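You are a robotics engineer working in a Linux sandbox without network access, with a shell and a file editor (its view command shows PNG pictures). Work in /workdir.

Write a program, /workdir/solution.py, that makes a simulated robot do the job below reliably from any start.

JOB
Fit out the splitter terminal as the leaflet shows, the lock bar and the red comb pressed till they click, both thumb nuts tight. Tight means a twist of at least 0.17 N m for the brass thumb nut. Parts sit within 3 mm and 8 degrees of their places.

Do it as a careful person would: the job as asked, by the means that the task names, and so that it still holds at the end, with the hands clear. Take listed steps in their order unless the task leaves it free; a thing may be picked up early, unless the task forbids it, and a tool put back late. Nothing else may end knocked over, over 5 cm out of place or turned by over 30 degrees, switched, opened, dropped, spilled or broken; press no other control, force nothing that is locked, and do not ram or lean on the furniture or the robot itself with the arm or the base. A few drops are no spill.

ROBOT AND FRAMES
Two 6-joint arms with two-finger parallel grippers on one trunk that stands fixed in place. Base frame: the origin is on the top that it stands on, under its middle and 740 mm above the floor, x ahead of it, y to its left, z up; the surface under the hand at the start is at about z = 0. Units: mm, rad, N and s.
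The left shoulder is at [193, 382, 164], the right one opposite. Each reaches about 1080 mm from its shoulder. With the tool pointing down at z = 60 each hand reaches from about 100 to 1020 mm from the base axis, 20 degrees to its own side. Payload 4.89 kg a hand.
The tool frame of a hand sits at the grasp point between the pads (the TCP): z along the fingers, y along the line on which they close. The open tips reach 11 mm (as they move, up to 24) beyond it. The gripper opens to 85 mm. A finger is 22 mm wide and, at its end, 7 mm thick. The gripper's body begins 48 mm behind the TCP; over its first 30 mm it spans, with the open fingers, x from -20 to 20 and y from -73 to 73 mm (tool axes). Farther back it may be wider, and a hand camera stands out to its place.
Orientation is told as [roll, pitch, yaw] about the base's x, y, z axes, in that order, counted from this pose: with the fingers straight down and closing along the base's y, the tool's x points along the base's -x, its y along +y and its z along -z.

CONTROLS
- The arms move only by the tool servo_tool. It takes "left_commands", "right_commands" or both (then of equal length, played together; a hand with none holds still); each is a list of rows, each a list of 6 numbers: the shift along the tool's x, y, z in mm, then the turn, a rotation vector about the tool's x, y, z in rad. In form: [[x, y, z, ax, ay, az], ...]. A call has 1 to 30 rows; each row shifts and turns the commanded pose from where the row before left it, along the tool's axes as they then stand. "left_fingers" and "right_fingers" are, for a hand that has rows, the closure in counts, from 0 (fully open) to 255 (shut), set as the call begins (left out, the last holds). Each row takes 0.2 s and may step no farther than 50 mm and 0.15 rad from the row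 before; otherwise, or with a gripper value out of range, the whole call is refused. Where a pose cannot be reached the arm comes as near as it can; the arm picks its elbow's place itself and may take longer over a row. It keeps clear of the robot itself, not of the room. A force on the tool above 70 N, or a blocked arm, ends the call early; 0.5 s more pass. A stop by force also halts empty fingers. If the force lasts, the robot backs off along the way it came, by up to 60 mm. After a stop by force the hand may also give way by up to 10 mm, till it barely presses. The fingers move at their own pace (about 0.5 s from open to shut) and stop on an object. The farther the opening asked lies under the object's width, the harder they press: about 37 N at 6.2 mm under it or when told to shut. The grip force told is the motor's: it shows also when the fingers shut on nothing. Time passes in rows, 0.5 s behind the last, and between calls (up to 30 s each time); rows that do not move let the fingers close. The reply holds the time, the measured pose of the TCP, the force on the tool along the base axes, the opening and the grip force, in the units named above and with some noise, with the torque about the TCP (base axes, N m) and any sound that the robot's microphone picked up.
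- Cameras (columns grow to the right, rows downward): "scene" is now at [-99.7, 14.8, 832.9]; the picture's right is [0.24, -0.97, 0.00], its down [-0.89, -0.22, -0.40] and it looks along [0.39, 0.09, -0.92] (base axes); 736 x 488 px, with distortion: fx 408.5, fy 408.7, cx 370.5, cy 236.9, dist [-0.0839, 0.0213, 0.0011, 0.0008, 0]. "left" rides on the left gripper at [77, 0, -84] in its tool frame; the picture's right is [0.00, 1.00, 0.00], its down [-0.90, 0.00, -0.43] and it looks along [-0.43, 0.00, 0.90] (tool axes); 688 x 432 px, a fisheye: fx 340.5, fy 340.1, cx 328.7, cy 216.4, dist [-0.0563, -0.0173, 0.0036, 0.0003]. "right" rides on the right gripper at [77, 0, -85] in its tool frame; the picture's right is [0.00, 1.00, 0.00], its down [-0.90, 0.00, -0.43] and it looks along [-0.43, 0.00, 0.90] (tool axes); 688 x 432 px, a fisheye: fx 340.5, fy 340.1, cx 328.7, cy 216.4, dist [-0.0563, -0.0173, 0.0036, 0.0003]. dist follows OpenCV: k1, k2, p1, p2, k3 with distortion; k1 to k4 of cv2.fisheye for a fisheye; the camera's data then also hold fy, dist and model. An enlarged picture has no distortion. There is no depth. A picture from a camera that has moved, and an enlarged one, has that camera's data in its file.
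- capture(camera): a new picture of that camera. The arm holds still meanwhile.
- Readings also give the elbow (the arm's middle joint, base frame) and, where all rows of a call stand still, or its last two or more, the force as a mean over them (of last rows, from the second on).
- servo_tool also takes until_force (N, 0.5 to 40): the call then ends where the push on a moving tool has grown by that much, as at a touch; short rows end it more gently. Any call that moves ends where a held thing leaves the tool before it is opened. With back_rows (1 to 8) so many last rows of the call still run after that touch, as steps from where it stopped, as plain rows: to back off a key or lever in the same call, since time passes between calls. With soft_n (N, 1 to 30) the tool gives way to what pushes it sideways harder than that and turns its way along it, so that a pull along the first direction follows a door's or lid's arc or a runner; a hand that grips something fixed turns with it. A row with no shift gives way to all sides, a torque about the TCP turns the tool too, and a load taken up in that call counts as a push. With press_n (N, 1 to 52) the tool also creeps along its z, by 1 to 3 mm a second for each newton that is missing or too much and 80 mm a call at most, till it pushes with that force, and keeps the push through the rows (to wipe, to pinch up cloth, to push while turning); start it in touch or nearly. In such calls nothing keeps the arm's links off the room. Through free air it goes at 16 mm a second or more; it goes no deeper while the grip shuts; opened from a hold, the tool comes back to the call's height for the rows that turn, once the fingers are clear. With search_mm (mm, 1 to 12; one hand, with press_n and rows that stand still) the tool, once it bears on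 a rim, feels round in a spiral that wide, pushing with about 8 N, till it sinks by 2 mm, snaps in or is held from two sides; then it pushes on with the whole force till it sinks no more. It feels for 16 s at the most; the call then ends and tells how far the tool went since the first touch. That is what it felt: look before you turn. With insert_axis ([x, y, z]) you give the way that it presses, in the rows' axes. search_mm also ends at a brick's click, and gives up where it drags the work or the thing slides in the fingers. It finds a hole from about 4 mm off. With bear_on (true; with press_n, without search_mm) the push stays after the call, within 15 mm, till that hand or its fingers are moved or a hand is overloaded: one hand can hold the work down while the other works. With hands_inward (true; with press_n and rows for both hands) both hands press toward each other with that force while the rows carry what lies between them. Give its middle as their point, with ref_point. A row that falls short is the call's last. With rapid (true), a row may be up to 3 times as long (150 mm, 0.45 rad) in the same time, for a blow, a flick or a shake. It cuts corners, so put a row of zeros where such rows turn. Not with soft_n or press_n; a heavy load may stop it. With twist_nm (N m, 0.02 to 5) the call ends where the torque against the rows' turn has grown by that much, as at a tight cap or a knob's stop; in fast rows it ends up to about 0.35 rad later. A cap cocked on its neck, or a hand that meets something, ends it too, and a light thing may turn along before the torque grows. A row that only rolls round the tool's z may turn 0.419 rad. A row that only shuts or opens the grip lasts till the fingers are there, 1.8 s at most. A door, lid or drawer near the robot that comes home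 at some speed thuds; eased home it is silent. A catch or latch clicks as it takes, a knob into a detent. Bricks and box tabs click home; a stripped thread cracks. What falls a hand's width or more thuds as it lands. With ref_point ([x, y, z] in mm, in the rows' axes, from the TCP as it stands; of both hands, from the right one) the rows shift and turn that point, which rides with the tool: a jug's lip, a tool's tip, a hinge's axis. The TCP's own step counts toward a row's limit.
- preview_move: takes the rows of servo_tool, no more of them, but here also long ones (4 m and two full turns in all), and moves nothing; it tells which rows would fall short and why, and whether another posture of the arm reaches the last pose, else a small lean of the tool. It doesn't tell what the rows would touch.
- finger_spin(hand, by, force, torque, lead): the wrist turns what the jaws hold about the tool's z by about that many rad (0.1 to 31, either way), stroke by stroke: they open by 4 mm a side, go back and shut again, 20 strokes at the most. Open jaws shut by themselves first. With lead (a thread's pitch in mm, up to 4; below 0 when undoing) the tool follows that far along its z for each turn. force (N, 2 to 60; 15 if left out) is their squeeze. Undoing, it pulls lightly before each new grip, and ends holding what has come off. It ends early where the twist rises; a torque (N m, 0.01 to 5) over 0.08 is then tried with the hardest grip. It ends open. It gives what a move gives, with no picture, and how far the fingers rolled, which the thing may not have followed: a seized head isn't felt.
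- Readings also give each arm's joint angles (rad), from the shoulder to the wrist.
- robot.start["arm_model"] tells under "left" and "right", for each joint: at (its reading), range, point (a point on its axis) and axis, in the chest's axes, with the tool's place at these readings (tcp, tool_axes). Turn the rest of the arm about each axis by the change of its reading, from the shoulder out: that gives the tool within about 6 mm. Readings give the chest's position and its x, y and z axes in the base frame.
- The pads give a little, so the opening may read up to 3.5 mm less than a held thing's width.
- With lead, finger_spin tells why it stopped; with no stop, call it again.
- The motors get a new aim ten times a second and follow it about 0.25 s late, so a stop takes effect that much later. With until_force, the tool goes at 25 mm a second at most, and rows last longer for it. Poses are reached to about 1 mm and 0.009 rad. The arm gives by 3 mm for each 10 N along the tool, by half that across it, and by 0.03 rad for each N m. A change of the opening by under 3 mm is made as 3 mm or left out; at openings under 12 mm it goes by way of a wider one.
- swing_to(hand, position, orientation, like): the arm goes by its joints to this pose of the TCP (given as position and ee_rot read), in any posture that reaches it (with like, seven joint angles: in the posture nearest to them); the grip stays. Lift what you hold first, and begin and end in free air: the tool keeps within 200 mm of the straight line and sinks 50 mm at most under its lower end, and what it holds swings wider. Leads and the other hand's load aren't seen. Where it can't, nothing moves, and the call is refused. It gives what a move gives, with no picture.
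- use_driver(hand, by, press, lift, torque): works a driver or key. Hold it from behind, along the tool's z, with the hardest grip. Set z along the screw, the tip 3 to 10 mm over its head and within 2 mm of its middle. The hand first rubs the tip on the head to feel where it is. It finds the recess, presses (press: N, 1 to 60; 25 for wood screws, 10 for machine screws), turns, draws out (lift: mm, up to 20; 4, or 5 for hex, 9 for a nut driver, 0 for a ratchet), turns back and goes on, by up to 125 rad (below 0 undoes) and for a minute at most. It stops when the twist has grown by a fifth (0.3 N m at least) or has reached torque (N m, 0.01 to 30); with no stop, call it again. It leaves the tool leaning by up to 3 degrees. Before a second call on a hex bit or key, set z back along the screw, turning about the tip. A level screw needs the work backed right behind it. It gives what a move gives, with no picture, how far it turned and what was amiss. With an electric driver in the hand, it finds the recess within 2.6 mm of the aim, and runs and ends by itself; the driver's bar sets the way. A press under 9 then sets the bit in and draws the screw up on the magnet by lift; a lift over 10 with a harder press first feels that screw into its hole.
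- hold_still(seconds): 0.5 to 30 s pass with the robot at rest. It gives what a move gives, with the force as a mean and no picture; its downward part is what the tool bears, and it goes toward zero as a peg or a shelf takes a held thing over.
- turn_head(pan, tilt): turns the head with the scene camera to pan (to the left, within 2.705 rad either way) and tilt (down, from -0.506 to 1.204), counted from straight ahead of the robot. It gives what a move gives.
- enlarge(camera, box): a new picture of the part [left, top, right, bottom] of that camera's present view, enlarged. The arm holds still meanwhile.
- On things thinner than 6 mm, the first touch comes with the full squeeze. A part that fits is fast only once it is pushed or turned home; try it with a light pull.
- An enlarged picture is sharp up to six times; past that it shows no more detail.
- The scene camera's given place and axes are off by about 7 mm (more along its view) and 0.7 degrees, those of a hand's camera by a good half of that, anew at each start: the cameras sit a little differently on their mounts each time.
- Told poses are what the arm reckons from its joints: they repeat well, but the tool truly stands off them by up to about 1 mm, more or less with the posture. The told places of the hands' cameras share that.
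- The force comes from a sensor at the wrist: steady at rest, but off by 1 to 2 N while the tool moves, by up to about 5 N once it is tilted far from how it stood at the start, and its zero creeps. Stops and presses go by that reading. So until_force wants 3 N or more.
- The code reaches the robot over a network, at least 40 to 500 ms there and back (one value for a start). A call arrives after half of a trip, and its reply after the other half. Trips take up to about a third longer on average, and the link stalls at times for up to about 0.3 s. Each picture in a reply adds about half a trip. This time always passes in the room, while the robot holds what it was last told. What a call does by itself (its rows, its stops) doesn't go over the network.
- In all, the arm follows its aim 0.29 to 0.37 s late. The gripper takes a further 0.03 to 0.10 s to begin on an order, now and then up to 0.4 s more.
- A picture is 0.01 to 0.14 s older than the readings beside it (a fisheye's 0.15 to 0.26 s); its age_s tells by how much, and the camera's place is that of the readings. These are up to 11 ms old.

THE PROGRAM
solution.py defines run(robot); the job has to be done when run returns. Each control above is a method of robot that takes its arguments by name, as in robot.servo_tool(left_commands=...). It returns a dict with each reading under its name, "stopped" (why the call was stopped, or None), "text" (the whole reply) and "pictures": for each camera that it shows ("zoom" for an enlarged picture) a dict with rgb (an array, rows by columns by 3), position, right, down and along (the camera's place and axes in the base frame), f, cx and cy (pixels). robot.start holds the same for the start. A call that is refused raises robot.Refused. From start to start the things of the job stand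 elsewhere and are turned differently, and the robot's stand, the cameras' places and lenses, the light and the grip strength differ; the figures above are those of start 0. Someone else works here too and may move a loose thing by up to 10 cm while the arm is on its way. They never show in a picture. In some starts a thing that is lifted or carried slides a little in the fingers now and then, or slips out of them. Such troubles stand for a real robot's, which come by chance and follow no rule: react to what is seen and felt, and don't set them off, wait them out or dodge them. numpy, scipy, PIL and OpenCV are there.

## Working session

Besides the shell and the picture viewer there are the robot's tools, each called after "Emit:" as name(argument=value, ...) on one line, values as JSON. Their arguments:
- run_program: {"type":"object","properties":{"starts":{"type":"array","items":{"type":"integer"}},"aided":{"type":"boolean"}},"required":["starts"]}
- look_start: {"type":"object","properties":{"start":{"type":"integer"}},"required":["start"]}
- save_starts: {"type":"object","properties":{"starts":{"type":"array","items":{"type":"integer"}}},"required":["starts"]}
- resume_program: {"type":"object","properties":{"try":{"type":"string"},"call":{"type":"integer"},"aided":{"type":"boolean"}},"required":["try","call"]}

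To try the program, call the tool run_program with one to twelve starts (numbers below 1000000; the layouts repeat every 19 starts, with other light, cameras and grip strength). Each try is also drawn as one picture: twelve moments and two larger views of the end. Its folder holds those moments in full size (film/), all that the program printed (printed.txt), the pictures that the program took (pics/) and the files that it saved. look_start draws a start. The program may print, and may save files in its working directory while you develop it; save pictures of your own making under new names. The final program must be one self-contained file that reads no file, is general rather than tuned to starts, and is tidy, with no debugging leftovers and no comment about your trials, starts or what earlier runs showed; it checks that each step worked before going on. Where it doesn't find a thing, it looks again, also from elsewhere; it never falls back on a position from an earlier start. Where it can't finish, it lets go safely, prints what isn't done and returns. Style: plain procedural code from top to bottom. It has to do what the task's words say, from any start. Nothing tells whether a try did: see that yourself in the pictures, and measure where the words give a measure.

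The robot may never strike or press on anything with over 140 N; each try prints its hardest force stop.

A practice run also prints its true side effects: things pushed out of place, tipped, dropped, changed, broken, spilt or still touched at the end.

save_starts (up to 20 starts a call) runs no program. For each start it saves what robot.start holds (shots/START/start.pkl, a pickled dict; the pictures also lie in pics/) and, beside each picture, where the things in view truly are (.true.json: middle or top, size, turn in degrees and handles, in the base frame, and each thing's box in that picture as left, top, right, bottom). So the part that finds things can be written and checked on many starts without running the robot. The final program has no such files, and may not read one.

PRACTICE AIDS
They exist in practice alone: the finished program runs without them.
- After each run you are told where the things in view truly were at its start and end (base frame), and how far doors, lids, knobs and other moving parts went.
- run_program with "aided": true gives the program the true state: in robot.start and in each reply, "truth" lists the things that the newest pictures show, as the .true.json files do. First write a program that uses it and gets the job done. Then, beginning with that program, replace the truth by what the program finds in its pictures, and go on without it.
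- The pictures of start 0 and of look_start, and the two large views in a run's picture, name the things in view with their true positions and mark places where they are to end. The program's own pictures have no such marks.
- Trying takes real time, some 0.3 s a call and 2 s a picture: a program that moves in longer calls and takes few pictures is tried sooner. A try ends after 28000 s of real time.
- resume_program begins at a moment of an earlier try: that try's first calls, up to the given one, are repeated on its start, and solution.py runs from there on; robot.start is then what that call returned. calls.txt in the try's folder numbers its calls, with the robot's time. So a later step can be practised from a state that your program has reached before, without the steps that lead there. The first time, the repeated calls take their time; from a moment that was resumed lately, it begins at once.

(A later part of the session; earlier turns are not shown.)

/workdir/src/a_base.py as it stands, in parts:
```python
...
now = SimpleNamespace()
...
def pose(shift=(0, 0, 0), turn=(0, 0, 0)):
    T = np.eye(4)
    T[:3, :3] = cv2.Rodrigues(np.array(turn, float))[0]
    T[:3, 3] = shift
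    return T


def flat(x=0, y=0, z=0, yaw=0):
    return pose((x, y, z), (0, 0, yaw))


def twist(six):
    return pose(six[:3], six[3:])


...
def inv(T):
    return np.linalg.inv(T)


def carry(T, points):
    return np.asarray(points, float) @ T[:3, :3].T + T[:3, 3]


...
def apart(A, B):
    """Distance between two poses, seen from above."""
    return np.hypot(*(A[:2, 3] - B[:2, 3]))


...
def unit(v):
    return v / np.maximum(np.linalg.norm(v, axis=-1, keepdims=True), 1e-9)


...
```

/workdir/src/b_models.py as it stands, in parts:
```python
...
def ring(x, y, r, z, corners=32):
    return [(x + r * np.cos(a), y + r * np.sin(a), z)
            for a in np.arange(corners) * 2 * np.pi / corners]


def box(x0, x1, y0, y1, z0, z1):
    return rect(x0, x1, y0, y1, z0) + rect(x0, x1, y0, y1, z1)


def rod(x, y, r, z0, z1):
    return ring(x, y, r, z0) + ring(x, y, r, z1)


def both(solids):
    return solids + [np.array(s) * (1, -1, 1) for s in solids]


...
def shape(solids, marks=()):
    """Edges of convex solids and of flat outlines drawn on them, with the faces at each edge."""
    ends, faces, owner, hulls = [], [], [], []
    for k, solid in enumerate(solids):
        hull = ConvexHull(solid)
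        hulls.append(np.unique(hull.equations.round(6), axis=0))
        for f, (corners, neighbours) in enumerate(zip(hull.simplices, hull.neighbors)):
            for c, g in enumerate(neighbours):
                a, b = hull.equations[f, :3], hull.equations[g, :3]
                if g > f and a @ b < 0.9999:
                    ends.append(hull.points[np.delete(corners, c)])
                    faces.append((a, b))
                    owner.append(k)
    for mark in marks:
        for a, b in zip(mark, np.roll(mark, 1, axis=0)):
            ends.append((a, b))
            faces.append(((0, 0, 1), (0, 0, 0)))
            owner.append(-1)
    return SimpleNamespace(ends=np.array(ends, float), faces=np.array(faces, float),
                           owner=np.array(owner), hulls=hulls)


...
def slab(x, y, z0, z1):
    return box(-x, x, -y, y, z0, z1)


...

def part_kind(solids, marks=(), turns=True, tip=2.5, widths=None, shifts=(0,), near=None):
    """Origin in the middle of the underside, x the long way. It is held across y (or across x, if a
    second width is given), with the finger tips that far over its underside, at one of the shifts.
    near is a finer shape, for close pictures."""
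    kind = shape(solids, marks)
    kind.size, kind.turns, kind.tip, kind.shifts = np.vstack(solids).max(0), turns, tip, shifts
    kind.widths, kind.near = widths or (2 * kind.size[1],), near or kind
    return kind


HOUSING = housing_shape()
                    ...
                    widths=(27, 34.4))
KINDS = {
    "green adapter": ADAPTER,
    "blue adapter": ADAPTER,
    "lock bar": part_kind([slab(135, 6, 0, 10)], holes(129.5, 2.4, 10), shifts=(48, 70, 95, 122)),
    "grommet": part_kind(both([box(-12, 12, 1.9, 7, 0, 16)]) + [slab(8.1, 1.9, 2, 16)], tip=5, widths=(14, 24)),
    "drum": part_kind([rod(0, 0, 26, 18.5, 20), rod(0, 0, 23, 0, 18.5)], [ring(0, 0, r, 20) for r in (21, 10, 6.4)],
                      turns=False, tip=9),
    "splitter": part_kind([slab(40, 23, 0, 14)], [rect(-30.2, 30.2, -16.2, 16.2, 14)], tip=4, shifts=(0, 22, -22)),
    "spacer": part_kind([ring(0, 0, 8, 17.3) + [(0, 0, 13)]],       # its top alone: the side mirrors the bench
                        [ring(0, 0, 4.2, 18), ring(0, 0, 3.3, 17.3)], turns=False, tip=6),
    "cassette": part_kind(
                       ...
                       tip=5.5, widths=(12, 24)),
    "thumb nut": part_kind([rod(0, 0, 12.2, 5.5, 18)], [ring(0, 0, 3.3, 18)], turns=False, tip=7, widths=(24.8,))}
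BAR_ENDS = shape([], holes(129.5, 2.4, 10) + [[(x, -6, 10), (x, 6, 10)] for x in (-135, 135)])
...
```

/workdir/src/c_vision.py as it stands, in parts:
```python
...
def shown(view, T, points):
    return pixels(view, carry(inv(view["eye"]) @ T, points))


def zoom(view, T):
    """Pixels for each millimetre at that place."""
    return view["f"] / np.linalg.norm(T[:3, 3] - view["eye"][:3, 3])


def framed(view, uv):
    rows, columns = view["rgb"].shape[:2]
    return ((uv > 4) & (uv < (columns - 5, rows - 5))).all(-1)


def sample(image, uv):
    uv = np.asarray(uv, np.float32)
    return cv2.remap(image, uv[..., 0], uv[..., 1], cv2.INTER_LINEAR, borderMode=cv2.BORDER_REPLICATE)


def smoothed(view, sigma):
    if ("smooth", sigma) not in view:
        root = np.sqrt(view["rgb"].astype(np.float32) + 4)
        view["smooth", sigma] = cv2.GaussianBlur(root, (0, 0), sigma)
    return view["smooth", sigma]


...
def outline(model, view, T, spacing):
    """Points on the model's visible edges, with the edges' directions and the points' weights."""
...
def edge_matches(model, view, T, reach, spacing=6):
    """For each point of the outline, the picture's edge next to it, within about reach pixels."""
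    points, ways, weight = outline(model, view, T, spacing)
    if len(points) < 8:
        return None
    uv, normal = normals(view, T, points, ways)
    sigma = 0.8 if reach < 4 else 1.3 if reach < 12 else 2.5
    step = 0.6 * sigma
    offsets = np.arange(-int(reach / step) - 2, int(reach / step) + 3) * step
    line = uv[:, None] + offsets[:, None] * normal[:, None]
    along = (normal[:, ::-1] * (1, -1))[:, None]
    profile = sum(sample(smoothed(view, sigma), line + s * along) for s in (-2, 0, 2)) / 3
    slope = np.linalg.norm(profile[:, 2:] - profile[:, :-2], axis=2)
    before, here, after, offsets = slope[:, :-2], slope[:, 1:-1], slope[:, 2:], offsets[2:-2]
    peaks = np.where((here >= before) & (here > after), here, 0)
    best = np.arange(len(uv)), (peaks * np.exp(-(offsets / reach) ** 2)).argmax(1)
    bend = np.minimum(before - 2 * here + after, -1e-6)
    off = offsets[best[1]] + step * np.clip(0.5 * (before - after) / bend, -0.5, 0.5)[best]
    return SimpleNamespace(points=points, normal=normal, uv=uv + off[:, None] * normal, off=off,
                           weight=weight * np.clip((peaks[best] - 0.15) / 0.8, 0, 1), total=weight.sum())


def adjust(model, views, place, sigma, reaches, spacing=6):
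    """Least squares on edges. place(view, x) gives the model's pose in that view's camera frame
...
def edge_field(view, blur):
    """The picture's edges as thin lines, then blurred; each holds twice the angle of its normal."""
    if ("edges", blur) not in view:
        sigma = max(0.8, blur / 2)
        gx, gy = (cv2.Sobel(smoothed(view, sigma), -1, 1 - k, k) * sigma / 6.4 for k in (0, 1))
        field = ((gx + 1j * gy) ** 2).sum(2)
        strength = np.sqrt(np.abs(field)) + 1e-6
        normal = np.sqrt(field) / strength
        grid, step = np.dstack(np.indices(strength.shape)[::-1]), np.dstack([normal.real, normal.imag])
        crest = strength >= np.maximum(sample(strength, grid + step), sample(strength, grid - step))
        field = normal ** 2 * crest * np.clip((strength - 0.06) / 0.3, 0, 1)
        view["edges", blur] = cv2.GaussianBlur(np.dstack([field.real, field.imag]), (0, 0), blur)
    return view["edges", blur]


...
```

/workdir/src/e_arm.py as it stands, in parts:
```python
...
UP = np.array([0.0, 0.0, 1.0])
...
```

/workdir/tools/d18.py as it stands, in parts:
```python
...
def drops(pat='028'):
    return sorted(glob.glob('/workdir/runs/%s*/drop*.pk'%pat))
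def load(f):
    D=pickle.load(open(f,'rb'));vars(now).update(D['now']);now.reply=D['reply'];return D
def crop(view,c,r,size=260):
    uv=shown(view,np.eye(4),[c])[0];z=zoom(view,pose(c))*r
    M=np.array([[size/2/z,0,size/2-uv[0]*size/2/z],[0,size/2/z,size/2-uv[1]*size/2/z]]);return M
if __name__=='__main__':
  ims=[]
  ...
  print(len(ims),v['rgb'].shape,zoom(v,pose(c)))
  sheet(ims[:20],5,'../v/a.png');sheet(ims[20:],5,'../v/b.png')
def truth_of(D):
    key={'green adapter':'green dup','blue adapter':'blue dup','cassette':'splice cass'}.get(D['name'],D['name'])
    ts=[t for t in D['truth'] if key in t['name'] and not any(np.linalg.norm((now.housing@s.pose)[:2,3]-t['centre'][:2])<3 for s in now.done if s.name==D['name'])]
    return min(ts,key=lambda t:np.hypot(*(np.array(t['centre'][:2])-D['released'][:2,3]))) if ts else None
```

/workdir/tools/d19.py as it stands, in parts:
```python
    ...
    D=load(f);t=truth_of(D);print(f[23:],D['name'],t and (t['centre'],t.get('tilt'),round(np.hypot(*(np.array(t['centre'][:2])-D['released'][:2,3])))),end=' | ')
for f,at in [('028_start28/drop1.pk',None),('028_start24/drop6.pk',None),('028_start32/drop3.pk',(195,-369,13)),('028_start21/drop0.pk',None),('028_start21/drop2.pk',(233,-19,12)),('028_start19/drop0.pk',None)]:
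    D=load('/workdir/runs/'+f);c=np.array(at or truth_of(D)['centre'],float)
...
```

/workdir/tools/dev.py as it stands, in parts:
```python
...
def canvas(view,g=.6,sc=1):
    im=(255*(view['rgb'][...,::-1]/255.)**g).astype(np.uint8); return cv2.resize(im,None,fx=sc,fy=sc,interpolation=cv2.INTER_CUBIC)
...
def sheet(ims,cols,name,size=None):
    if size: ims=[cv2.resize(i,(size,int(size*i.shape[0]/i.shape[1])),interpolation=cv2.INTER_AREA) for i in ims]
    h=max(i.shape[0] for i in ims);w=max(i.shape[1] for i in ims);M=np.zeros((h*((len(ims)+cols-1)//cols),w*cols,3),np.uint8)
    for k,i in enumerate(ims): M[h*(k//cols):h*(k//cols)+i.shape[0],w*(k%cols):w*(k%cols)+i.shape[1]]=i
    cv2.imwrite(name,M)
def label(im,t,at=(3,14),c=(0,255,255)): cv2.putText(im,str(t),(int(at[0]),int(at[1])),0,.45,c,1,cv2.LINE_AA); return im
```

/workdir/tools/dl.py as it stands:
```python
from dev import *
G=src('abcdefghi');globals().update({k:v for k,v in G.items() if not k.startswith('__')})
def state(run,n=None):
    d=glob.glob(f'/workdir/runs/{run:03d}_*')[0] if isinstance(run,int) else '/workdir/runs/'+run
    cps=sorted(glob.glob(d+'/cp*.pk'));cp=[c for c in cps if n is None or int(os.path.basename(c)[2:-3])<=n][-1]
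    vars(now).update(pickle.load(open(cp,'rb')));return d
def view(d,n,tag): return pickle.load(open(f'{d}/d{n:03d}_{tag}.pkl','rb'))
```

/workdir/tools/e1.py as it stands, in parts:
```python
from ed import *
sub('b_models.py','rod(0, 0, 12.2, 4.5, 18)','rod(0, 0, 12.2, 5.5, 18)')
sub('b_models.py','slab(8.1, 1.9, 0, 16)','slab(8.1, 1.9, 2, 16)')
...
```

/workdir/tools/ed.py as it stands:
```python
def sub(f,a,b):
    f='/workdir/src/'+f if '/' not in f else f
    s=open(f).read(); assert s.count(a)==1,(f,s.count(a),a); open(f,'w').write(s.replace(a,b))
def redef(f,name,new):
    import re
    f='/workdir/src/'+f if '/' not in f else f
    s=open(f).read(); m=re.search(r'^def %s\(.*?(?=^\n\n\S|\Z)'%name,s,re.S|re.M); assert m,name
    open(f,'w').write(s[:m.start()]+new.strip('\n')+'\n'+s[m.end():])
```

View /workdir/v/a.png

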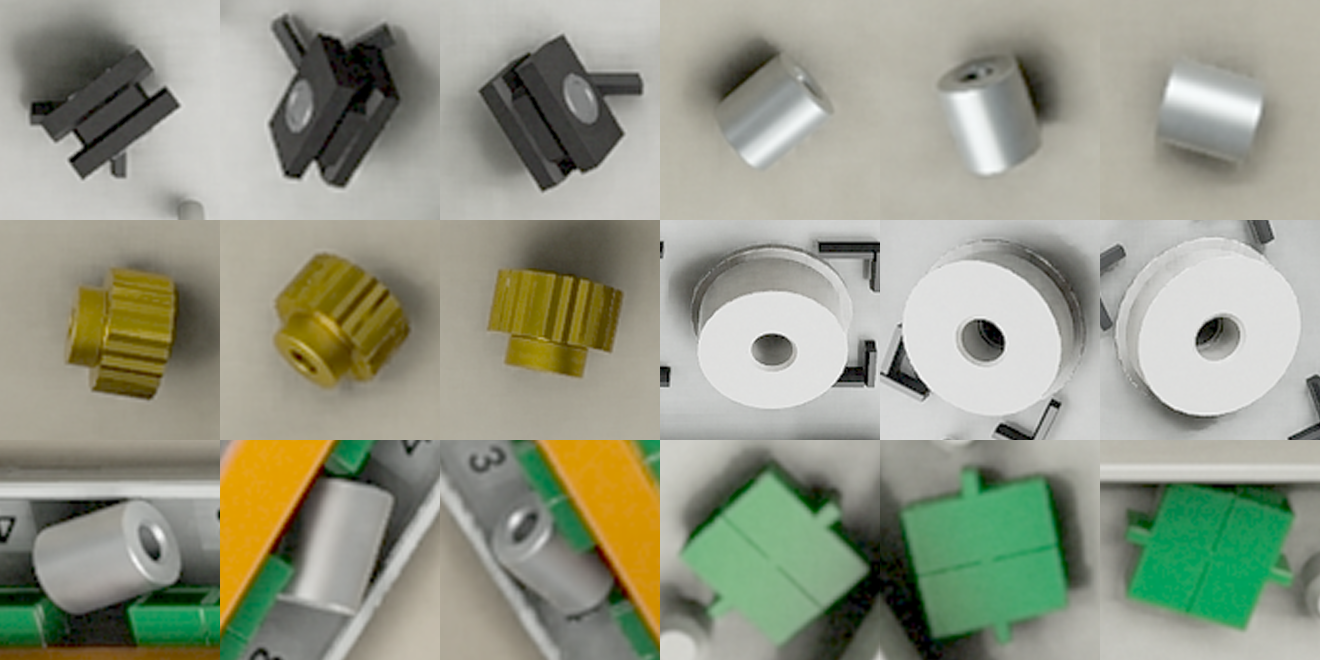

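```bash
cd /workdir && python - <<'E'
import sys;sys.path.insert(0,'tools')
from ed import *
sub('b_models.py','''    for mark in marks:
        for a, b in zip(mark, np.roll(mark, 1, axis=0)):
            ends.append((a, b))
            faces.append(((0, 0, 1), (0, 0, 0)))
            owner.append(-1)
    return SimpleNamespace(ends=np.array(ends, float), faces=np.array(faces, float),
                           owner=np.array(owner), hulls=hulls)
''','''    for mark in map(np.array, marks):
        facing = unit(np.cross(mark, np.roll(mark, -1, axis=0)).sum(0)) if len(mark) > 2 else (0, 0, 1)
        for a, b in zip(mark, np.roll(mark, 1, axis=0)):
            ends.append((a, b))
            faces.append((facing, (0, 0, 0)))
            owner.append(-1)
    return SimpleNamespace(ends=np.array(ends, float), faces=np.array(faces, float),
                           owner=np.array(owner), hulls=hulls, solids=solids)
''')
sub('b_models.py','"""Edges of convex solids and of flat outlines drawn on them, with the faces at each edge."""','"""Edges of convex solids and of outlines drawn on them (anticlockwise), with the faces at each edge."""')
redef('b_models.py','part_kind','''
def underside(marks):
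    return [np.array(mark)[::-1] for mark in marks]


def part_kind(solids, marks=(), turns=True, tip=2.5, widths=None, shifts=(0,), near=None, whole=None):
    """Origin in the middle of the underside, x the long way. It is held across y (or across x, if a
    second width is given), with the finger tips that far over its underside, at one of the shifts.
    near is a finer shape for close pictures, whole the shape from all sides."""
    kind = shape(solids, marks)
    kind.size, kind.turns, kind.tip, kind.shifts = np.vstack(solids).max(0), turns, tip, shifts
    kind.widths, kind.near, kind.whole = widths or (2 * kind.size[1],), near or kind, whole or near or kind
    return kind
''')
s=open('src/b_models.py').read()
a=s.index('    "grommet": part_kind');b=s.index('    "splitter": part')
s=s[:a]+'''    "grommet": part_kind(GROMMET, tip=5, widths=(14, 24), whole=shape(GROMMET, [
        carry(flat(yaw=yaw) @ pose((0, -7, 9), (np.pi / 2, 0, 0)), ring(0, 0, 4.7, 0, 16)) for yaw in (0, np.pi)])),
    "drum": part_kind([rod(0, 0, 26, 18.5, 20), rod(0, 0, 23, 0, 18.5)],
                      [ring(0, 0, r, 20) for r in (21, 10, 6.4)] + underside([ring(0, 0, 7, 0)]), turns=False, tip=9),
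'''+s[b:]
s=s.replace('KINDS = {','GROMMET = both([box(-12, 12, 1.9, 7, 0, 16)]) + [slab(8.1, 1.9, 2, 16)]\nKINDS = {')
s=s.replace('''ring(0, 0, 3.3, 17.3)], turns=False, tip=6),''','''ring(0, 0, 3.3, 17.3)], turns=False, tip=6,
                        whole=shape([rod(0, 0, 8, 0, 18)], [ring(0, 0, 3.8, 18)] + underside([ring(0, 0, 3.8, 0)]))),''')
s=s.replace('''turns=False, tip=7, widths=(24.8,))}''','''turns=False, tip=7, widths=(24.8,),
                           whole=shape([rod(0, 0, 12.2, 5.5, 18), rod(0, 0, 8, 0, 5.5)],
                                       [ring(0, 0, 3.3, 18)] + underside([ring(0, 0, 3.3, 0)])))}''')
open('src/b_models.py','w').write(s)
sub('c_vision.py','field = normal ** 2 * crest * np.clip((strength - 0.06) / 0.3, 0, 1)','field = normal ** 2 * crest * np.clip((strength - 0.06) / 0.3, 0, 1) * view.get("fresh", 1)')
E
cat > src/e0_fallen.py <<'E'

# ---------------------------------------------------------------- finding a part that has fallen

def without_known(view):
    """The picture with the known things as screens, and with the edges that they explain struck out."""
    things = [(HOUSING, now.housing)] + [(KINDS[step.name].near, now.housing @ step.pose) for step in now.done]
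    things += [(KINDS[part.name].whole, part.pose) for part in now.parts]
    things = [(model, T) for model, T in things if apart(T, view["spot"]) < 330]
    known = np.zeros(view["rgb"].shape[:2], np.uint8)
    for model, T in things:
        others = [thing for thing in things if thing[1] is not T and thing[0] is not KINDS["cover"]]
        uv = shown(view, T, outline(model, dict(view, screens=view["screens"] + others), T, 1.5)[0]).round().astype(int)
        known[uv[:, 1], uv[:, 0]] = 1
    fresh = (cv2.dilate(known, cv2.getStructuringElement(cv2.MORPH_ELLIPSE, (5, 5))) == 0).astype(np.float32)
    return dict(view, fresh=fresh, screens=view["screens"] + [thing for thing in things if thing[0] is not KINDS["cover"]])


def edge_dots(model, count):
    """Points spread evenly over the model's edges: their places, directions and edges."""
    a, b = model.ends[:, 0], model.ends[:, 1]
    sharp = (model.faces[:, 0] * model.faces[:, 1]).sum(1) < 0.9
    length = np.linalg.norm(b - a, axis=1) * sharp
    at = np.interp((np.arange(count) + 0.5) / count, np.r_[0, length.cumsum()] / length.sum(), np.arange(len(a) + 1))
    edge = np.r_[at.astype(int), np.flatnonzero(~sharp)]
    share = np.r_[at % 1, np.full((~sharp).sum(), 0.5)]
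    stands_for = np.where(sharp, length.sum() / count, np.linalg.norm(b - a, axis=1))[edge]
    return SimpleNamespace(points=a[edge] + share[:, None] * (b - a)[edge], ways=unit(b - a)[edge] * stands_for[:, None],
                           faces=model.faces[edge], sharp=sharp[edge])


def edge_scores(dots, views, poses, blur):
    """For each of many poses: the length of new edges that it explains, less that of edges it wants in vain."""
    score = 0
    for view in views:
        into = (inv(view["eye"]) @ poses).astype(np.float32)
        turn, shift = into[:, :3, :3], into[:, :3, 3]
        eye = -np.einsum("nij,ni->nj", turn, shift)
        a, b = (eye @ dots.faces[:, k].T > (dots.faces[:, k] * dots.points).sum(1) for k in (0, 1))
        (x, y, z), (dx, dy, dz) = ((turn.reshape(-1, 3) @ v.T.astype(np.float32)).reshape(len(poses), 3, -1).swapaxes(0, 1)
                                   for v in (dots.points, dots.ways))
        z = z + shift[:, 2:]
        x, y = (x + shift[:, :1]) / z, (y + shift[:, 1:2]) / z
        du, dv = dx - x * dz, dy - y * dz
        size = np.hypot(du, dv) + 1e-6
        field = sample(edge_field(view, blur), np.dstack([view["f"] * x + view["cx"], view["f"] * y + view["cy"]]))
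        match = (field[..., 0] * (dv * dv - du * du) - field[..., 1] * 2 * du * dv) * (2.5 * blur) / size ** 2
        score = score + ((np.clip(match, 0, 1) - 0.2) * size * np.where(dots.sharp, a | b, a != b)).sum(1)
    return score
E
cat > tools/d20.py <<'E'
from d18 import *
ims=[]
for f in ['028_start21/drop2.pk','028_start23/drop2.pk','028_start32/drop2.pk','028_start28/drop1.pk']:
    D=load('/workdir/runs/'+f)
    for v in D['views'][:2]:
        t=time.time();v=without_known(dict(v,spot=D['spot']));e=np.linalg.norm(edge_field(v,1.0),axis=2)*2.5;print(time.time()-t)
        im=canvas(v)//2;im[...,2]=np.maximum(im[...,2],np.clip(e*255,0,255));im[...,1]=np.maximum(im[...,1],np.clip(e*255,0,255));ims.append(im)
sheet(ims,4,'../v/a.png',400)
E
cd tools; python d20.py
```

```text
0.24102354049682617
0.19376254081726074
0.4025416374206543
0.37901949882507324
0.2917027473449707
0.27889299392700195
0.36017465591430664
0.28668808937072754
```

View /workdir/v/a.png

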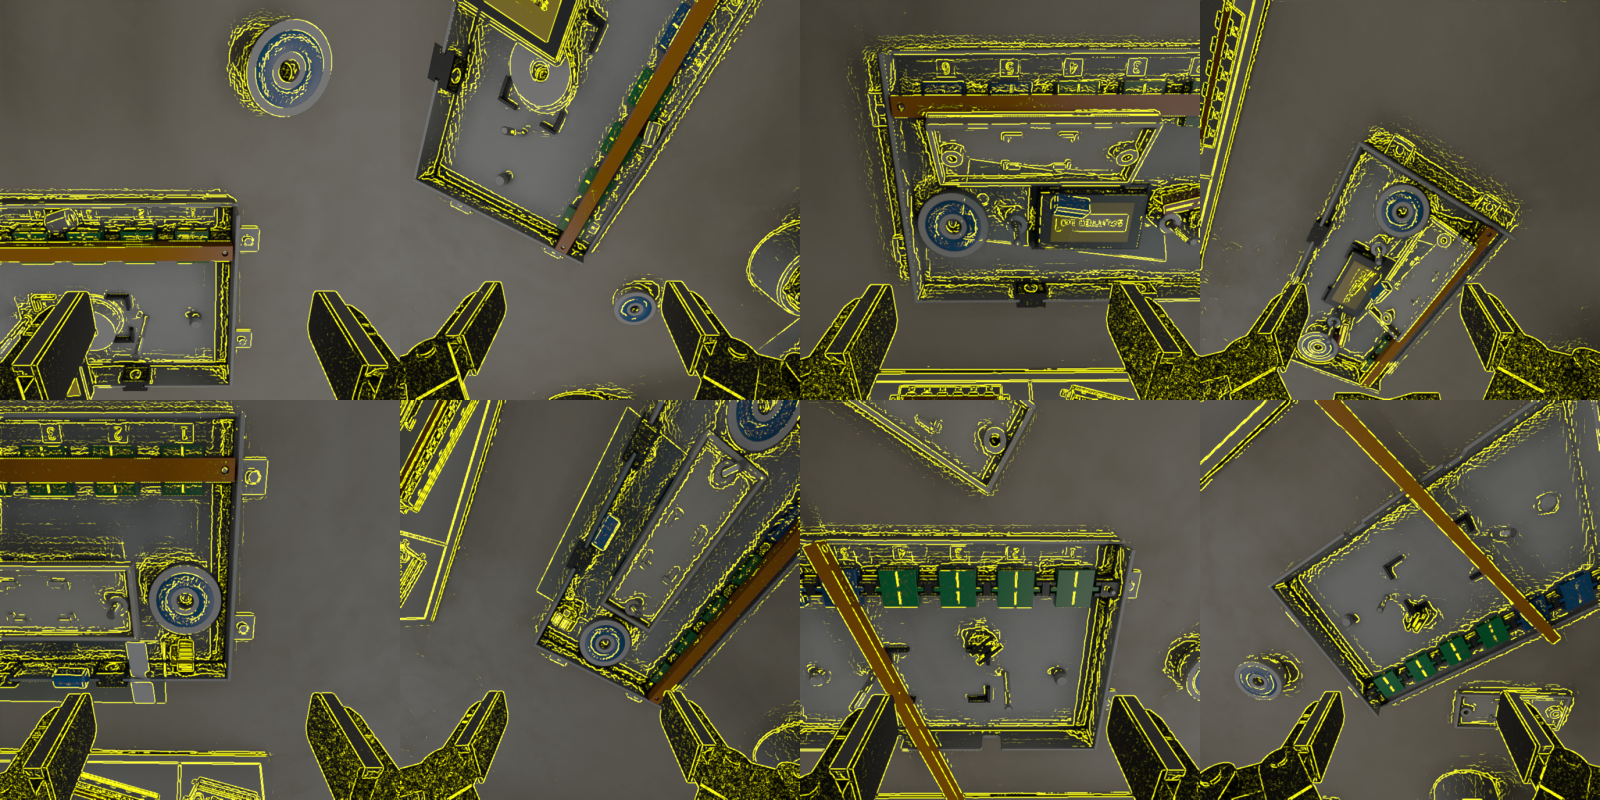

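```bash
cd /workdir && python - <<'E'
import sys;sys.path.insert(0,'tools')
from ed import *
redef('c_vision.py','edge_field','''
def slopes(view, sigma):
    """The picture's slope at each pixel, squared as a complex number: its angle is twice the normal's."""
    gx, gy = (cv2.Sobel(smoothed(view, sigma), -1, 1 - k, k) / 6.4 for k in (0, 1))
    return ((gx + 1j * gy) ** 2).sum(2)


def thin_edges(view, sigma, floor=0):
    """The picture's edges, so far as they are steeper than the floor, as thin lines of such numbers."""
    field = slopes(view, sigma)
    strength = np.sqrt(np.abs(field)) + 1e-6
    normal = np.sqrt(field) / strength
    grid, step = np.dstack(np.indices(strength.shape)[::-1]), np.dstack([normal.real, normal.imag])
    crest = strength >= np.maximum(sample(strength, grid + step), sample(strength, grid - step))
    return normal ** 2 * crest * np.clip(((strength - floor) * sigma - 0.06) / 0.3, 0, 1)


def edge_field(view, blur):
    """Those lines, blurred."""
    if ("edges", blur) not in view:
        field = view["new edges"] if "new edges" in view else thin_edges(view, max(0.8, blur / 2))
        view["edges", blur] = cv2.GaussianBlur(np.dstack([field.real, field.imag]), (0, 0), blur)
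    return view["edges", blur]
''')
sub('e0_fallen.py','''    return dict(view, fresh=fresh, screens''','''    edges = thin_edges(view, 1.0, np.sqrt(np.abs(slopes(view, 3.0)))) * fresh
    return dict({**view, "new edges": edges}, fresh=fresh, screens''')
E
cd tools; sed -i 's/for v in D\[.views.\]\[:2\]/for v in D["views"][:1]/' d20.py; python d20.py
```

```text
0.2944779396057129
0.33649778366088867
0.373138427734375
0.3154616355895996
```

View /workdir/v/a.png

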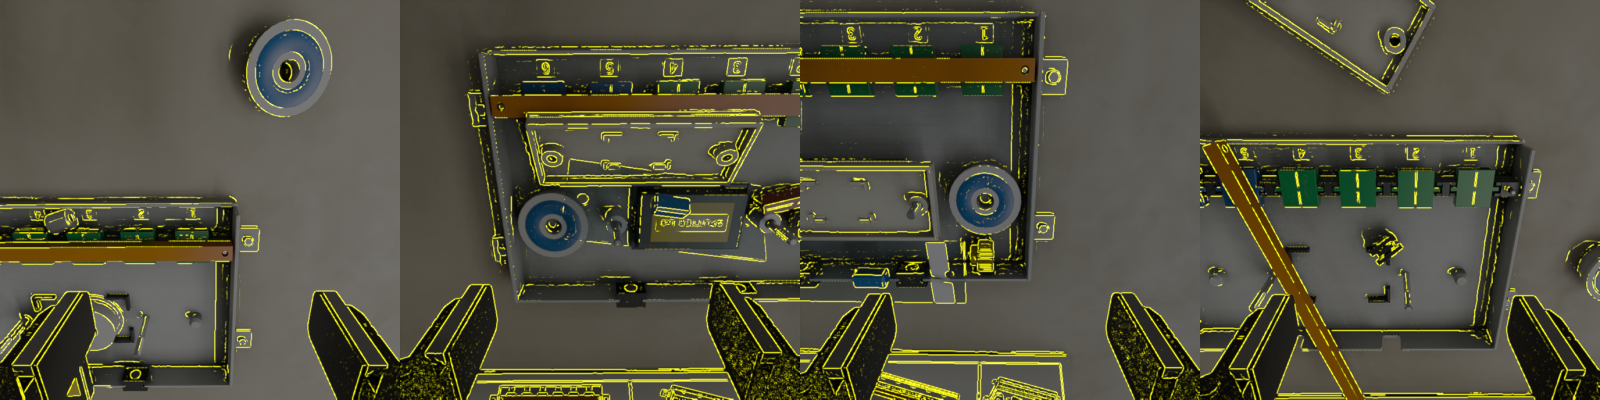

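```bash
cd /workdir && cat >> src/e0_fallen.py <<'E'


def random_poses(kind, dots, views, spot, dice, count):
    """Poses that put a point of the part's edges where all the pictures show new edges."""
    cells = carry(spot, np.mgrid[-130:131:2, -130:131:2, 2:66:2].reshape(3, -1, 32).transpose(1, 2, 0))
    busy = np.ones(cells.shape[:2])
    for view in views:
        uv = shown(view, np.eye(4), cells)
        density = cv2.GaussianBlur(np.abs(view["new edges"]), (0, 0), 1.5 * zoom(view, spot))
        busy *= np.minimum(sample(density, uv), 0.15) * framed(view, uv) + 0.003
    anchors = cells.reshape(-1, 3)[dice.choice(busy.size, count, p=busy.ravel() / busy.sum())]
    tilts = dice.normal(0, 1, (count, 3)) * (min(0.4, 12 / kind.size[1]), min(0.4, 12 / kind.size[0]), 0)
    tilts[:count // 2, 0] = dice.uniform(-np.pi, np.pi, count // 2)
    turns = Rotation.from_euler("xyz", tilts + dice.uniform(0, 2 * np.pi, (count, 1)) * UP).as_matrix()
    if kind.size[0] < 30:
        turns[:count // 2] = Rotation.random(count // 2, dice).as_matrix()
    poses = np.tile(np.eye(4), (count, 1, 1))
    poses[:, :3, :3] = turns
    poses[:, :3, 3] = anchors - np.einsum("nij,nj->ni", turns, dice.choice(dots.points, count))
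    return poses


def jolted(kind, poses, size, dice):
    """The poses, each shifted and turned about the part's middle by about that many mm."""
    half = kind.size * (1, 1, 0.5)
    jolt = dice.normal(0, size, (len(poses), 6)) * (dice.random((len(poses), 6)) < 0.5)
    steps = np.tile(np.eye(4), (len(poses), 1, 1))
    steps[:, :3, :3] = Rotation.from_rotvec(jolt[:, 3:] / np.sqrt(half @ half - half ** 2) * 1.5).as_matrix()
    steps[:, :3, 3] = jolt[:, :3] * (max(1, half[0] / 25), 1, 1) + half[2] * (UP - steps[:, :3, 2])
    return poses @ steps


def explained(model, views, T):
    """The length of new edges that confirm the pose, less that of edges wanted in vain; and their share."""
    gain = total = 0
    for view in views:
        found = edge_matches(model, view, T, 3.5, 3)
        if found:
            weight = sample(view["fresh"], found.uv[None])[0] * found.share * 3 / zoom(view, T)
            gain, total = gain + weight @ (found.weight / found.share * (np.abs(found.off) < 1.4)), total + weight.sum()
    return gain - 0.4 * total, gain / (total + 10)


def find_fallen(name, views, spot):
    """The part's pose in any position near the spot, and how well the pictures agree."""
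    kind, dice = KINDS[name], np.random.default_rng(0)
    views = [without_known(dict(view, spot=spot)) for view in views]
    dots, corners = edge_dots(kind.whole, 90), slab(*kind.size[:2] * 0.7, 0, kind.size[2])

    def scores(poses, blur):
        blur = round(blur * zoom(views[0], spot), 1)
        sunk = np.minimum(poses[:, 2] @ np.c_[corners, np.ones(8)].T + 2, 0).min(1)
        return np.concatenate([edge_scores(dots, views, some, blur)
                               for some in np.array_split(poses, len(poses) // 1500 + 1)]) + 5 * sunk

    poses = random_poses(kind, dots, views, spot, dice, 60000)
    for size, count, rounds in ((2.5, 3000, 12), (1.8, 1000, 30), (1.2, 300, 60), (0.8, 100, 60)):
        score = scores(poses, size)
        best = np.argsort(-score)[:count]
        poses, score = poses[best], score[best]
        for _ in range(rounds):
            tried = jolted(kind, poses, size, dice)
            gained = scores(tried, size)
            poses[gained > score], score = tried[gained > score], np.maximum(score, gained)
    middle, found = flat(z=kind.size[2] / 2), []
    starts = []
    for T in poses[np.argsort(-score)]:
        if len(starts) < 5 and not any(np.linalg.norm(((T - S) @ middle)[:3, 3]) < 2 and abs(T[:3, 2] @ S[:3, 2]) > 0.98 for S in starts):
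            starts.append(T)
    for T in [T @ middle @ pose(turn=(flip, 0, 0)) for T in starts for flip in (0, np.pi)]:
        x = adjust(kind.whole, views, lambda v, x: inv(v["eye"]) @ T @ twist(x) @ inv(middle),
                   (2, 2, 2, 0.1, 0.1, 0.1), (6, 4, 3, 2.5), 4)
        found.append((*explained(kind.whole, views, T @ twist(x) @ inv(middle)), T @ twist(x) @ inv(middle)))
    now.found = found  # DEV
    now.views = views  # DEV
    return max(found, key=lambda f: f[0])
E
python - <<'E'
import sys;sys.path.insert(0,'/workdir/tools')
from ed import *
sub('c_vision.py',"weight=weight * np.clip((peaks[best] - 0.15) / 0.8, 0, 1), total=weight.sum())","weight=weight * np.clip((peaks[best] - 0.15) / 0.8, 0, 1), total=weight.sum(), share=weight)")
E
cd tools; cat > d21.py <<'E'
from d18 import *
from multiprocessing import Pool
cv2.setNumThreads(1)
def one(f):
    D=load(f);t=truth_of(D);t0=time.time();name=D['name']
    g,q,T=find_fallen(name,D['views'],D['spot']);kind=KINDS[name];c=carry(T,(0,0,kind.size[2]/2));tilt=np.degrees(np.arccos(np.clip(T[2,2],-1,1)))
    tag=f.split('start')[1][:-3].replace('/drop','.')
    flip=max([x[0] for x in now.found if x[2][:3,2]@T[:3,2]<0 and np.linalg.norm(carry(x[2],(0,0,kind.size[2]/2))-c)<4]+[-99])
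    s='%s %s g%.0f/%.0f q%.2f tilt %.0f %s %.0fs'%(tag,name[:7],g,flip,q,tilt,('err %.1f true tilt %s'%(np.linalg.norm(c-t['centre']),t.get('tilt'))) if t else c.round(),time.time()-t0)
    v=now.views[0];M=crop(v,c,max(25,kind.size[0]*1.25),200);im=cv2.warpAffine(canvas(v,.5),M,(200,200),flags=cv2.INTER_CUBIC)
    for u in shown(v,T,outline(kind.whole,v,T,4)[0])@M[:,:2].T+M[:,2]: cv2.circle(im,(int(u[0]*16),int(u[1]*16)),12,(255,0,255),-1,cv2.LINE_AA,4)
    return s,label(im,'%s q%.2f t%.0f'%(tag,q,tilt))
if __name__=='__main__':
    fs=[f for f in drops(sys.argv[1]) if len(sys.argv)<3 or f.split('start')[1][:-3].replace('/drop','.') in sys.argv[2:]]
    R=Pool(2).map(one,fs,1)
    for s,_ in R: print(s)
    sheet([i for _,i in R],8,'../v/a.png')
E
rm -f ../v/*; export OMP_NUM_THREADS=1 OPENBLAS_NUM_THREADS=1; time python d21.py 028
```

```text
19.0 green a g203/192 q0.79 tilt 1 err 1.0 true tilt 0 4s
19.1 blue ad g210/197 q0.79 tilt 2 err 1.2 true tilt 0 3s
19.2 thumb n g55/13 q0.54 tilt 69 [271. 110.  13.] 4s
19.3 spacer g72/68 q0.61 tilt 2 err 1.3 true tilt 0 3s
19.6 spacer g131/122 q0.79 tilt 0 err 98.8 true tilt 90 3s
21.0 drum g337/-25 q0.80 tilt 180 err 1.5 true tilt 180 5s
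21.1 splitte g422/216 q0.73 tilt 103 err 170.9 true tilt 5 4s
21.2 spacer g21/18 q0.58 tilt 77 err 90.9 true tilt 90 3s
21.3 comb g473/288 q0.75 tilt 95 [ 376. -211.    7.] 4s
21.4 thumb n g86/32 q0.59 tilt 119 [295. 260.  14.] 4s
21.5 thumb n g45/21 q0.62 tilt 74 [ 374. -214.   12.] 4s
21.6 spacer g114/111 q0.76 tilt 90 err 1.4 true tilt 90 4s
23.0 cassett g1064/581 q0.79 tilt 35 err 0.7 true tilt 35 7s
23.1 comb g294/18 q0.85 tilt 82 [301. -46.  13.] 4s
23.2 cover g610/344 q0.86 tilt 142 err 42.2 true tilt 42 5s
23.3 thumb n g169/39 q0.75 tilt 179 [326. 265.   9.] 3s
23.4 thumb n g177/-99 q0.76 tilt 177 [326. 265.  10.] 4s
24.0 blue ad g55/45 q0.51 tilt 116 err 179.6 true tilt 13 3s
24.1 lock ba g-15/-15 q0.03 tilt 120 err 307.7 true tilt 3 3s
24.2 splitte g480/249 q0.77 tilt 27 err 0.6 true tilt 25 4s
24.3 comb g927/452 q0.86 tilt 42 [210. 260.   2.] 4s
24.4 thumb n g182/30 q0.86 tilt 50 [ 185. -204.   12.] 4s
24.5 thumb n g161/7 q0.80 tilt 50 [ 185. -204.   11.] 4s
24.6 spacer g77/77 q0.63 tilt 93 err 65.2 true tilt 90 4s
24.7 spacer g135/126 q0.81 tilt 0 err 0.2 true tilt 0 3s
28.0 lock ba g4/-4 q0.40 tilt 114 err 307.7 true tilt 91 4s
28.1 grommet g53/49 q0.53 tilt 23 err 3.4 true tilt 153 4s
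28.2 thumb n g204/62 q0.82 tilt 179 [ 375. -229.   13.] 4s
28.3 cover g530/-99 q0.65 tilt 0 err 1.2 true tilt 0 4s
28.4 thumb n g189/-29 q0.93 tilt 1 [222.  67.  10.] 3s
28.6 spacer g39/37 q0.53 tilt 112 err 167.3 true tilt 90 4s
28.7 spacer g61/60 q0.58 tilt 91 err 1.3 true tilt 90 3s
32.0 comb g188/107 q0.66 tilt 90 [ 297. -248.   30.] 5s
32.1 cover g0/0 q0.00 tilt 60 err 277.1 true tilt 3 3s
32.2 thumb n g26/21 q0.51 tilt 65 [489. -86.  63.] 4s
32.3 thumb n g36/12 q0.48 tilt 120 [ 193. -373.   11.] 4s
real	1m11.479s
user	2m7.787s
sys	0m0.816s
```

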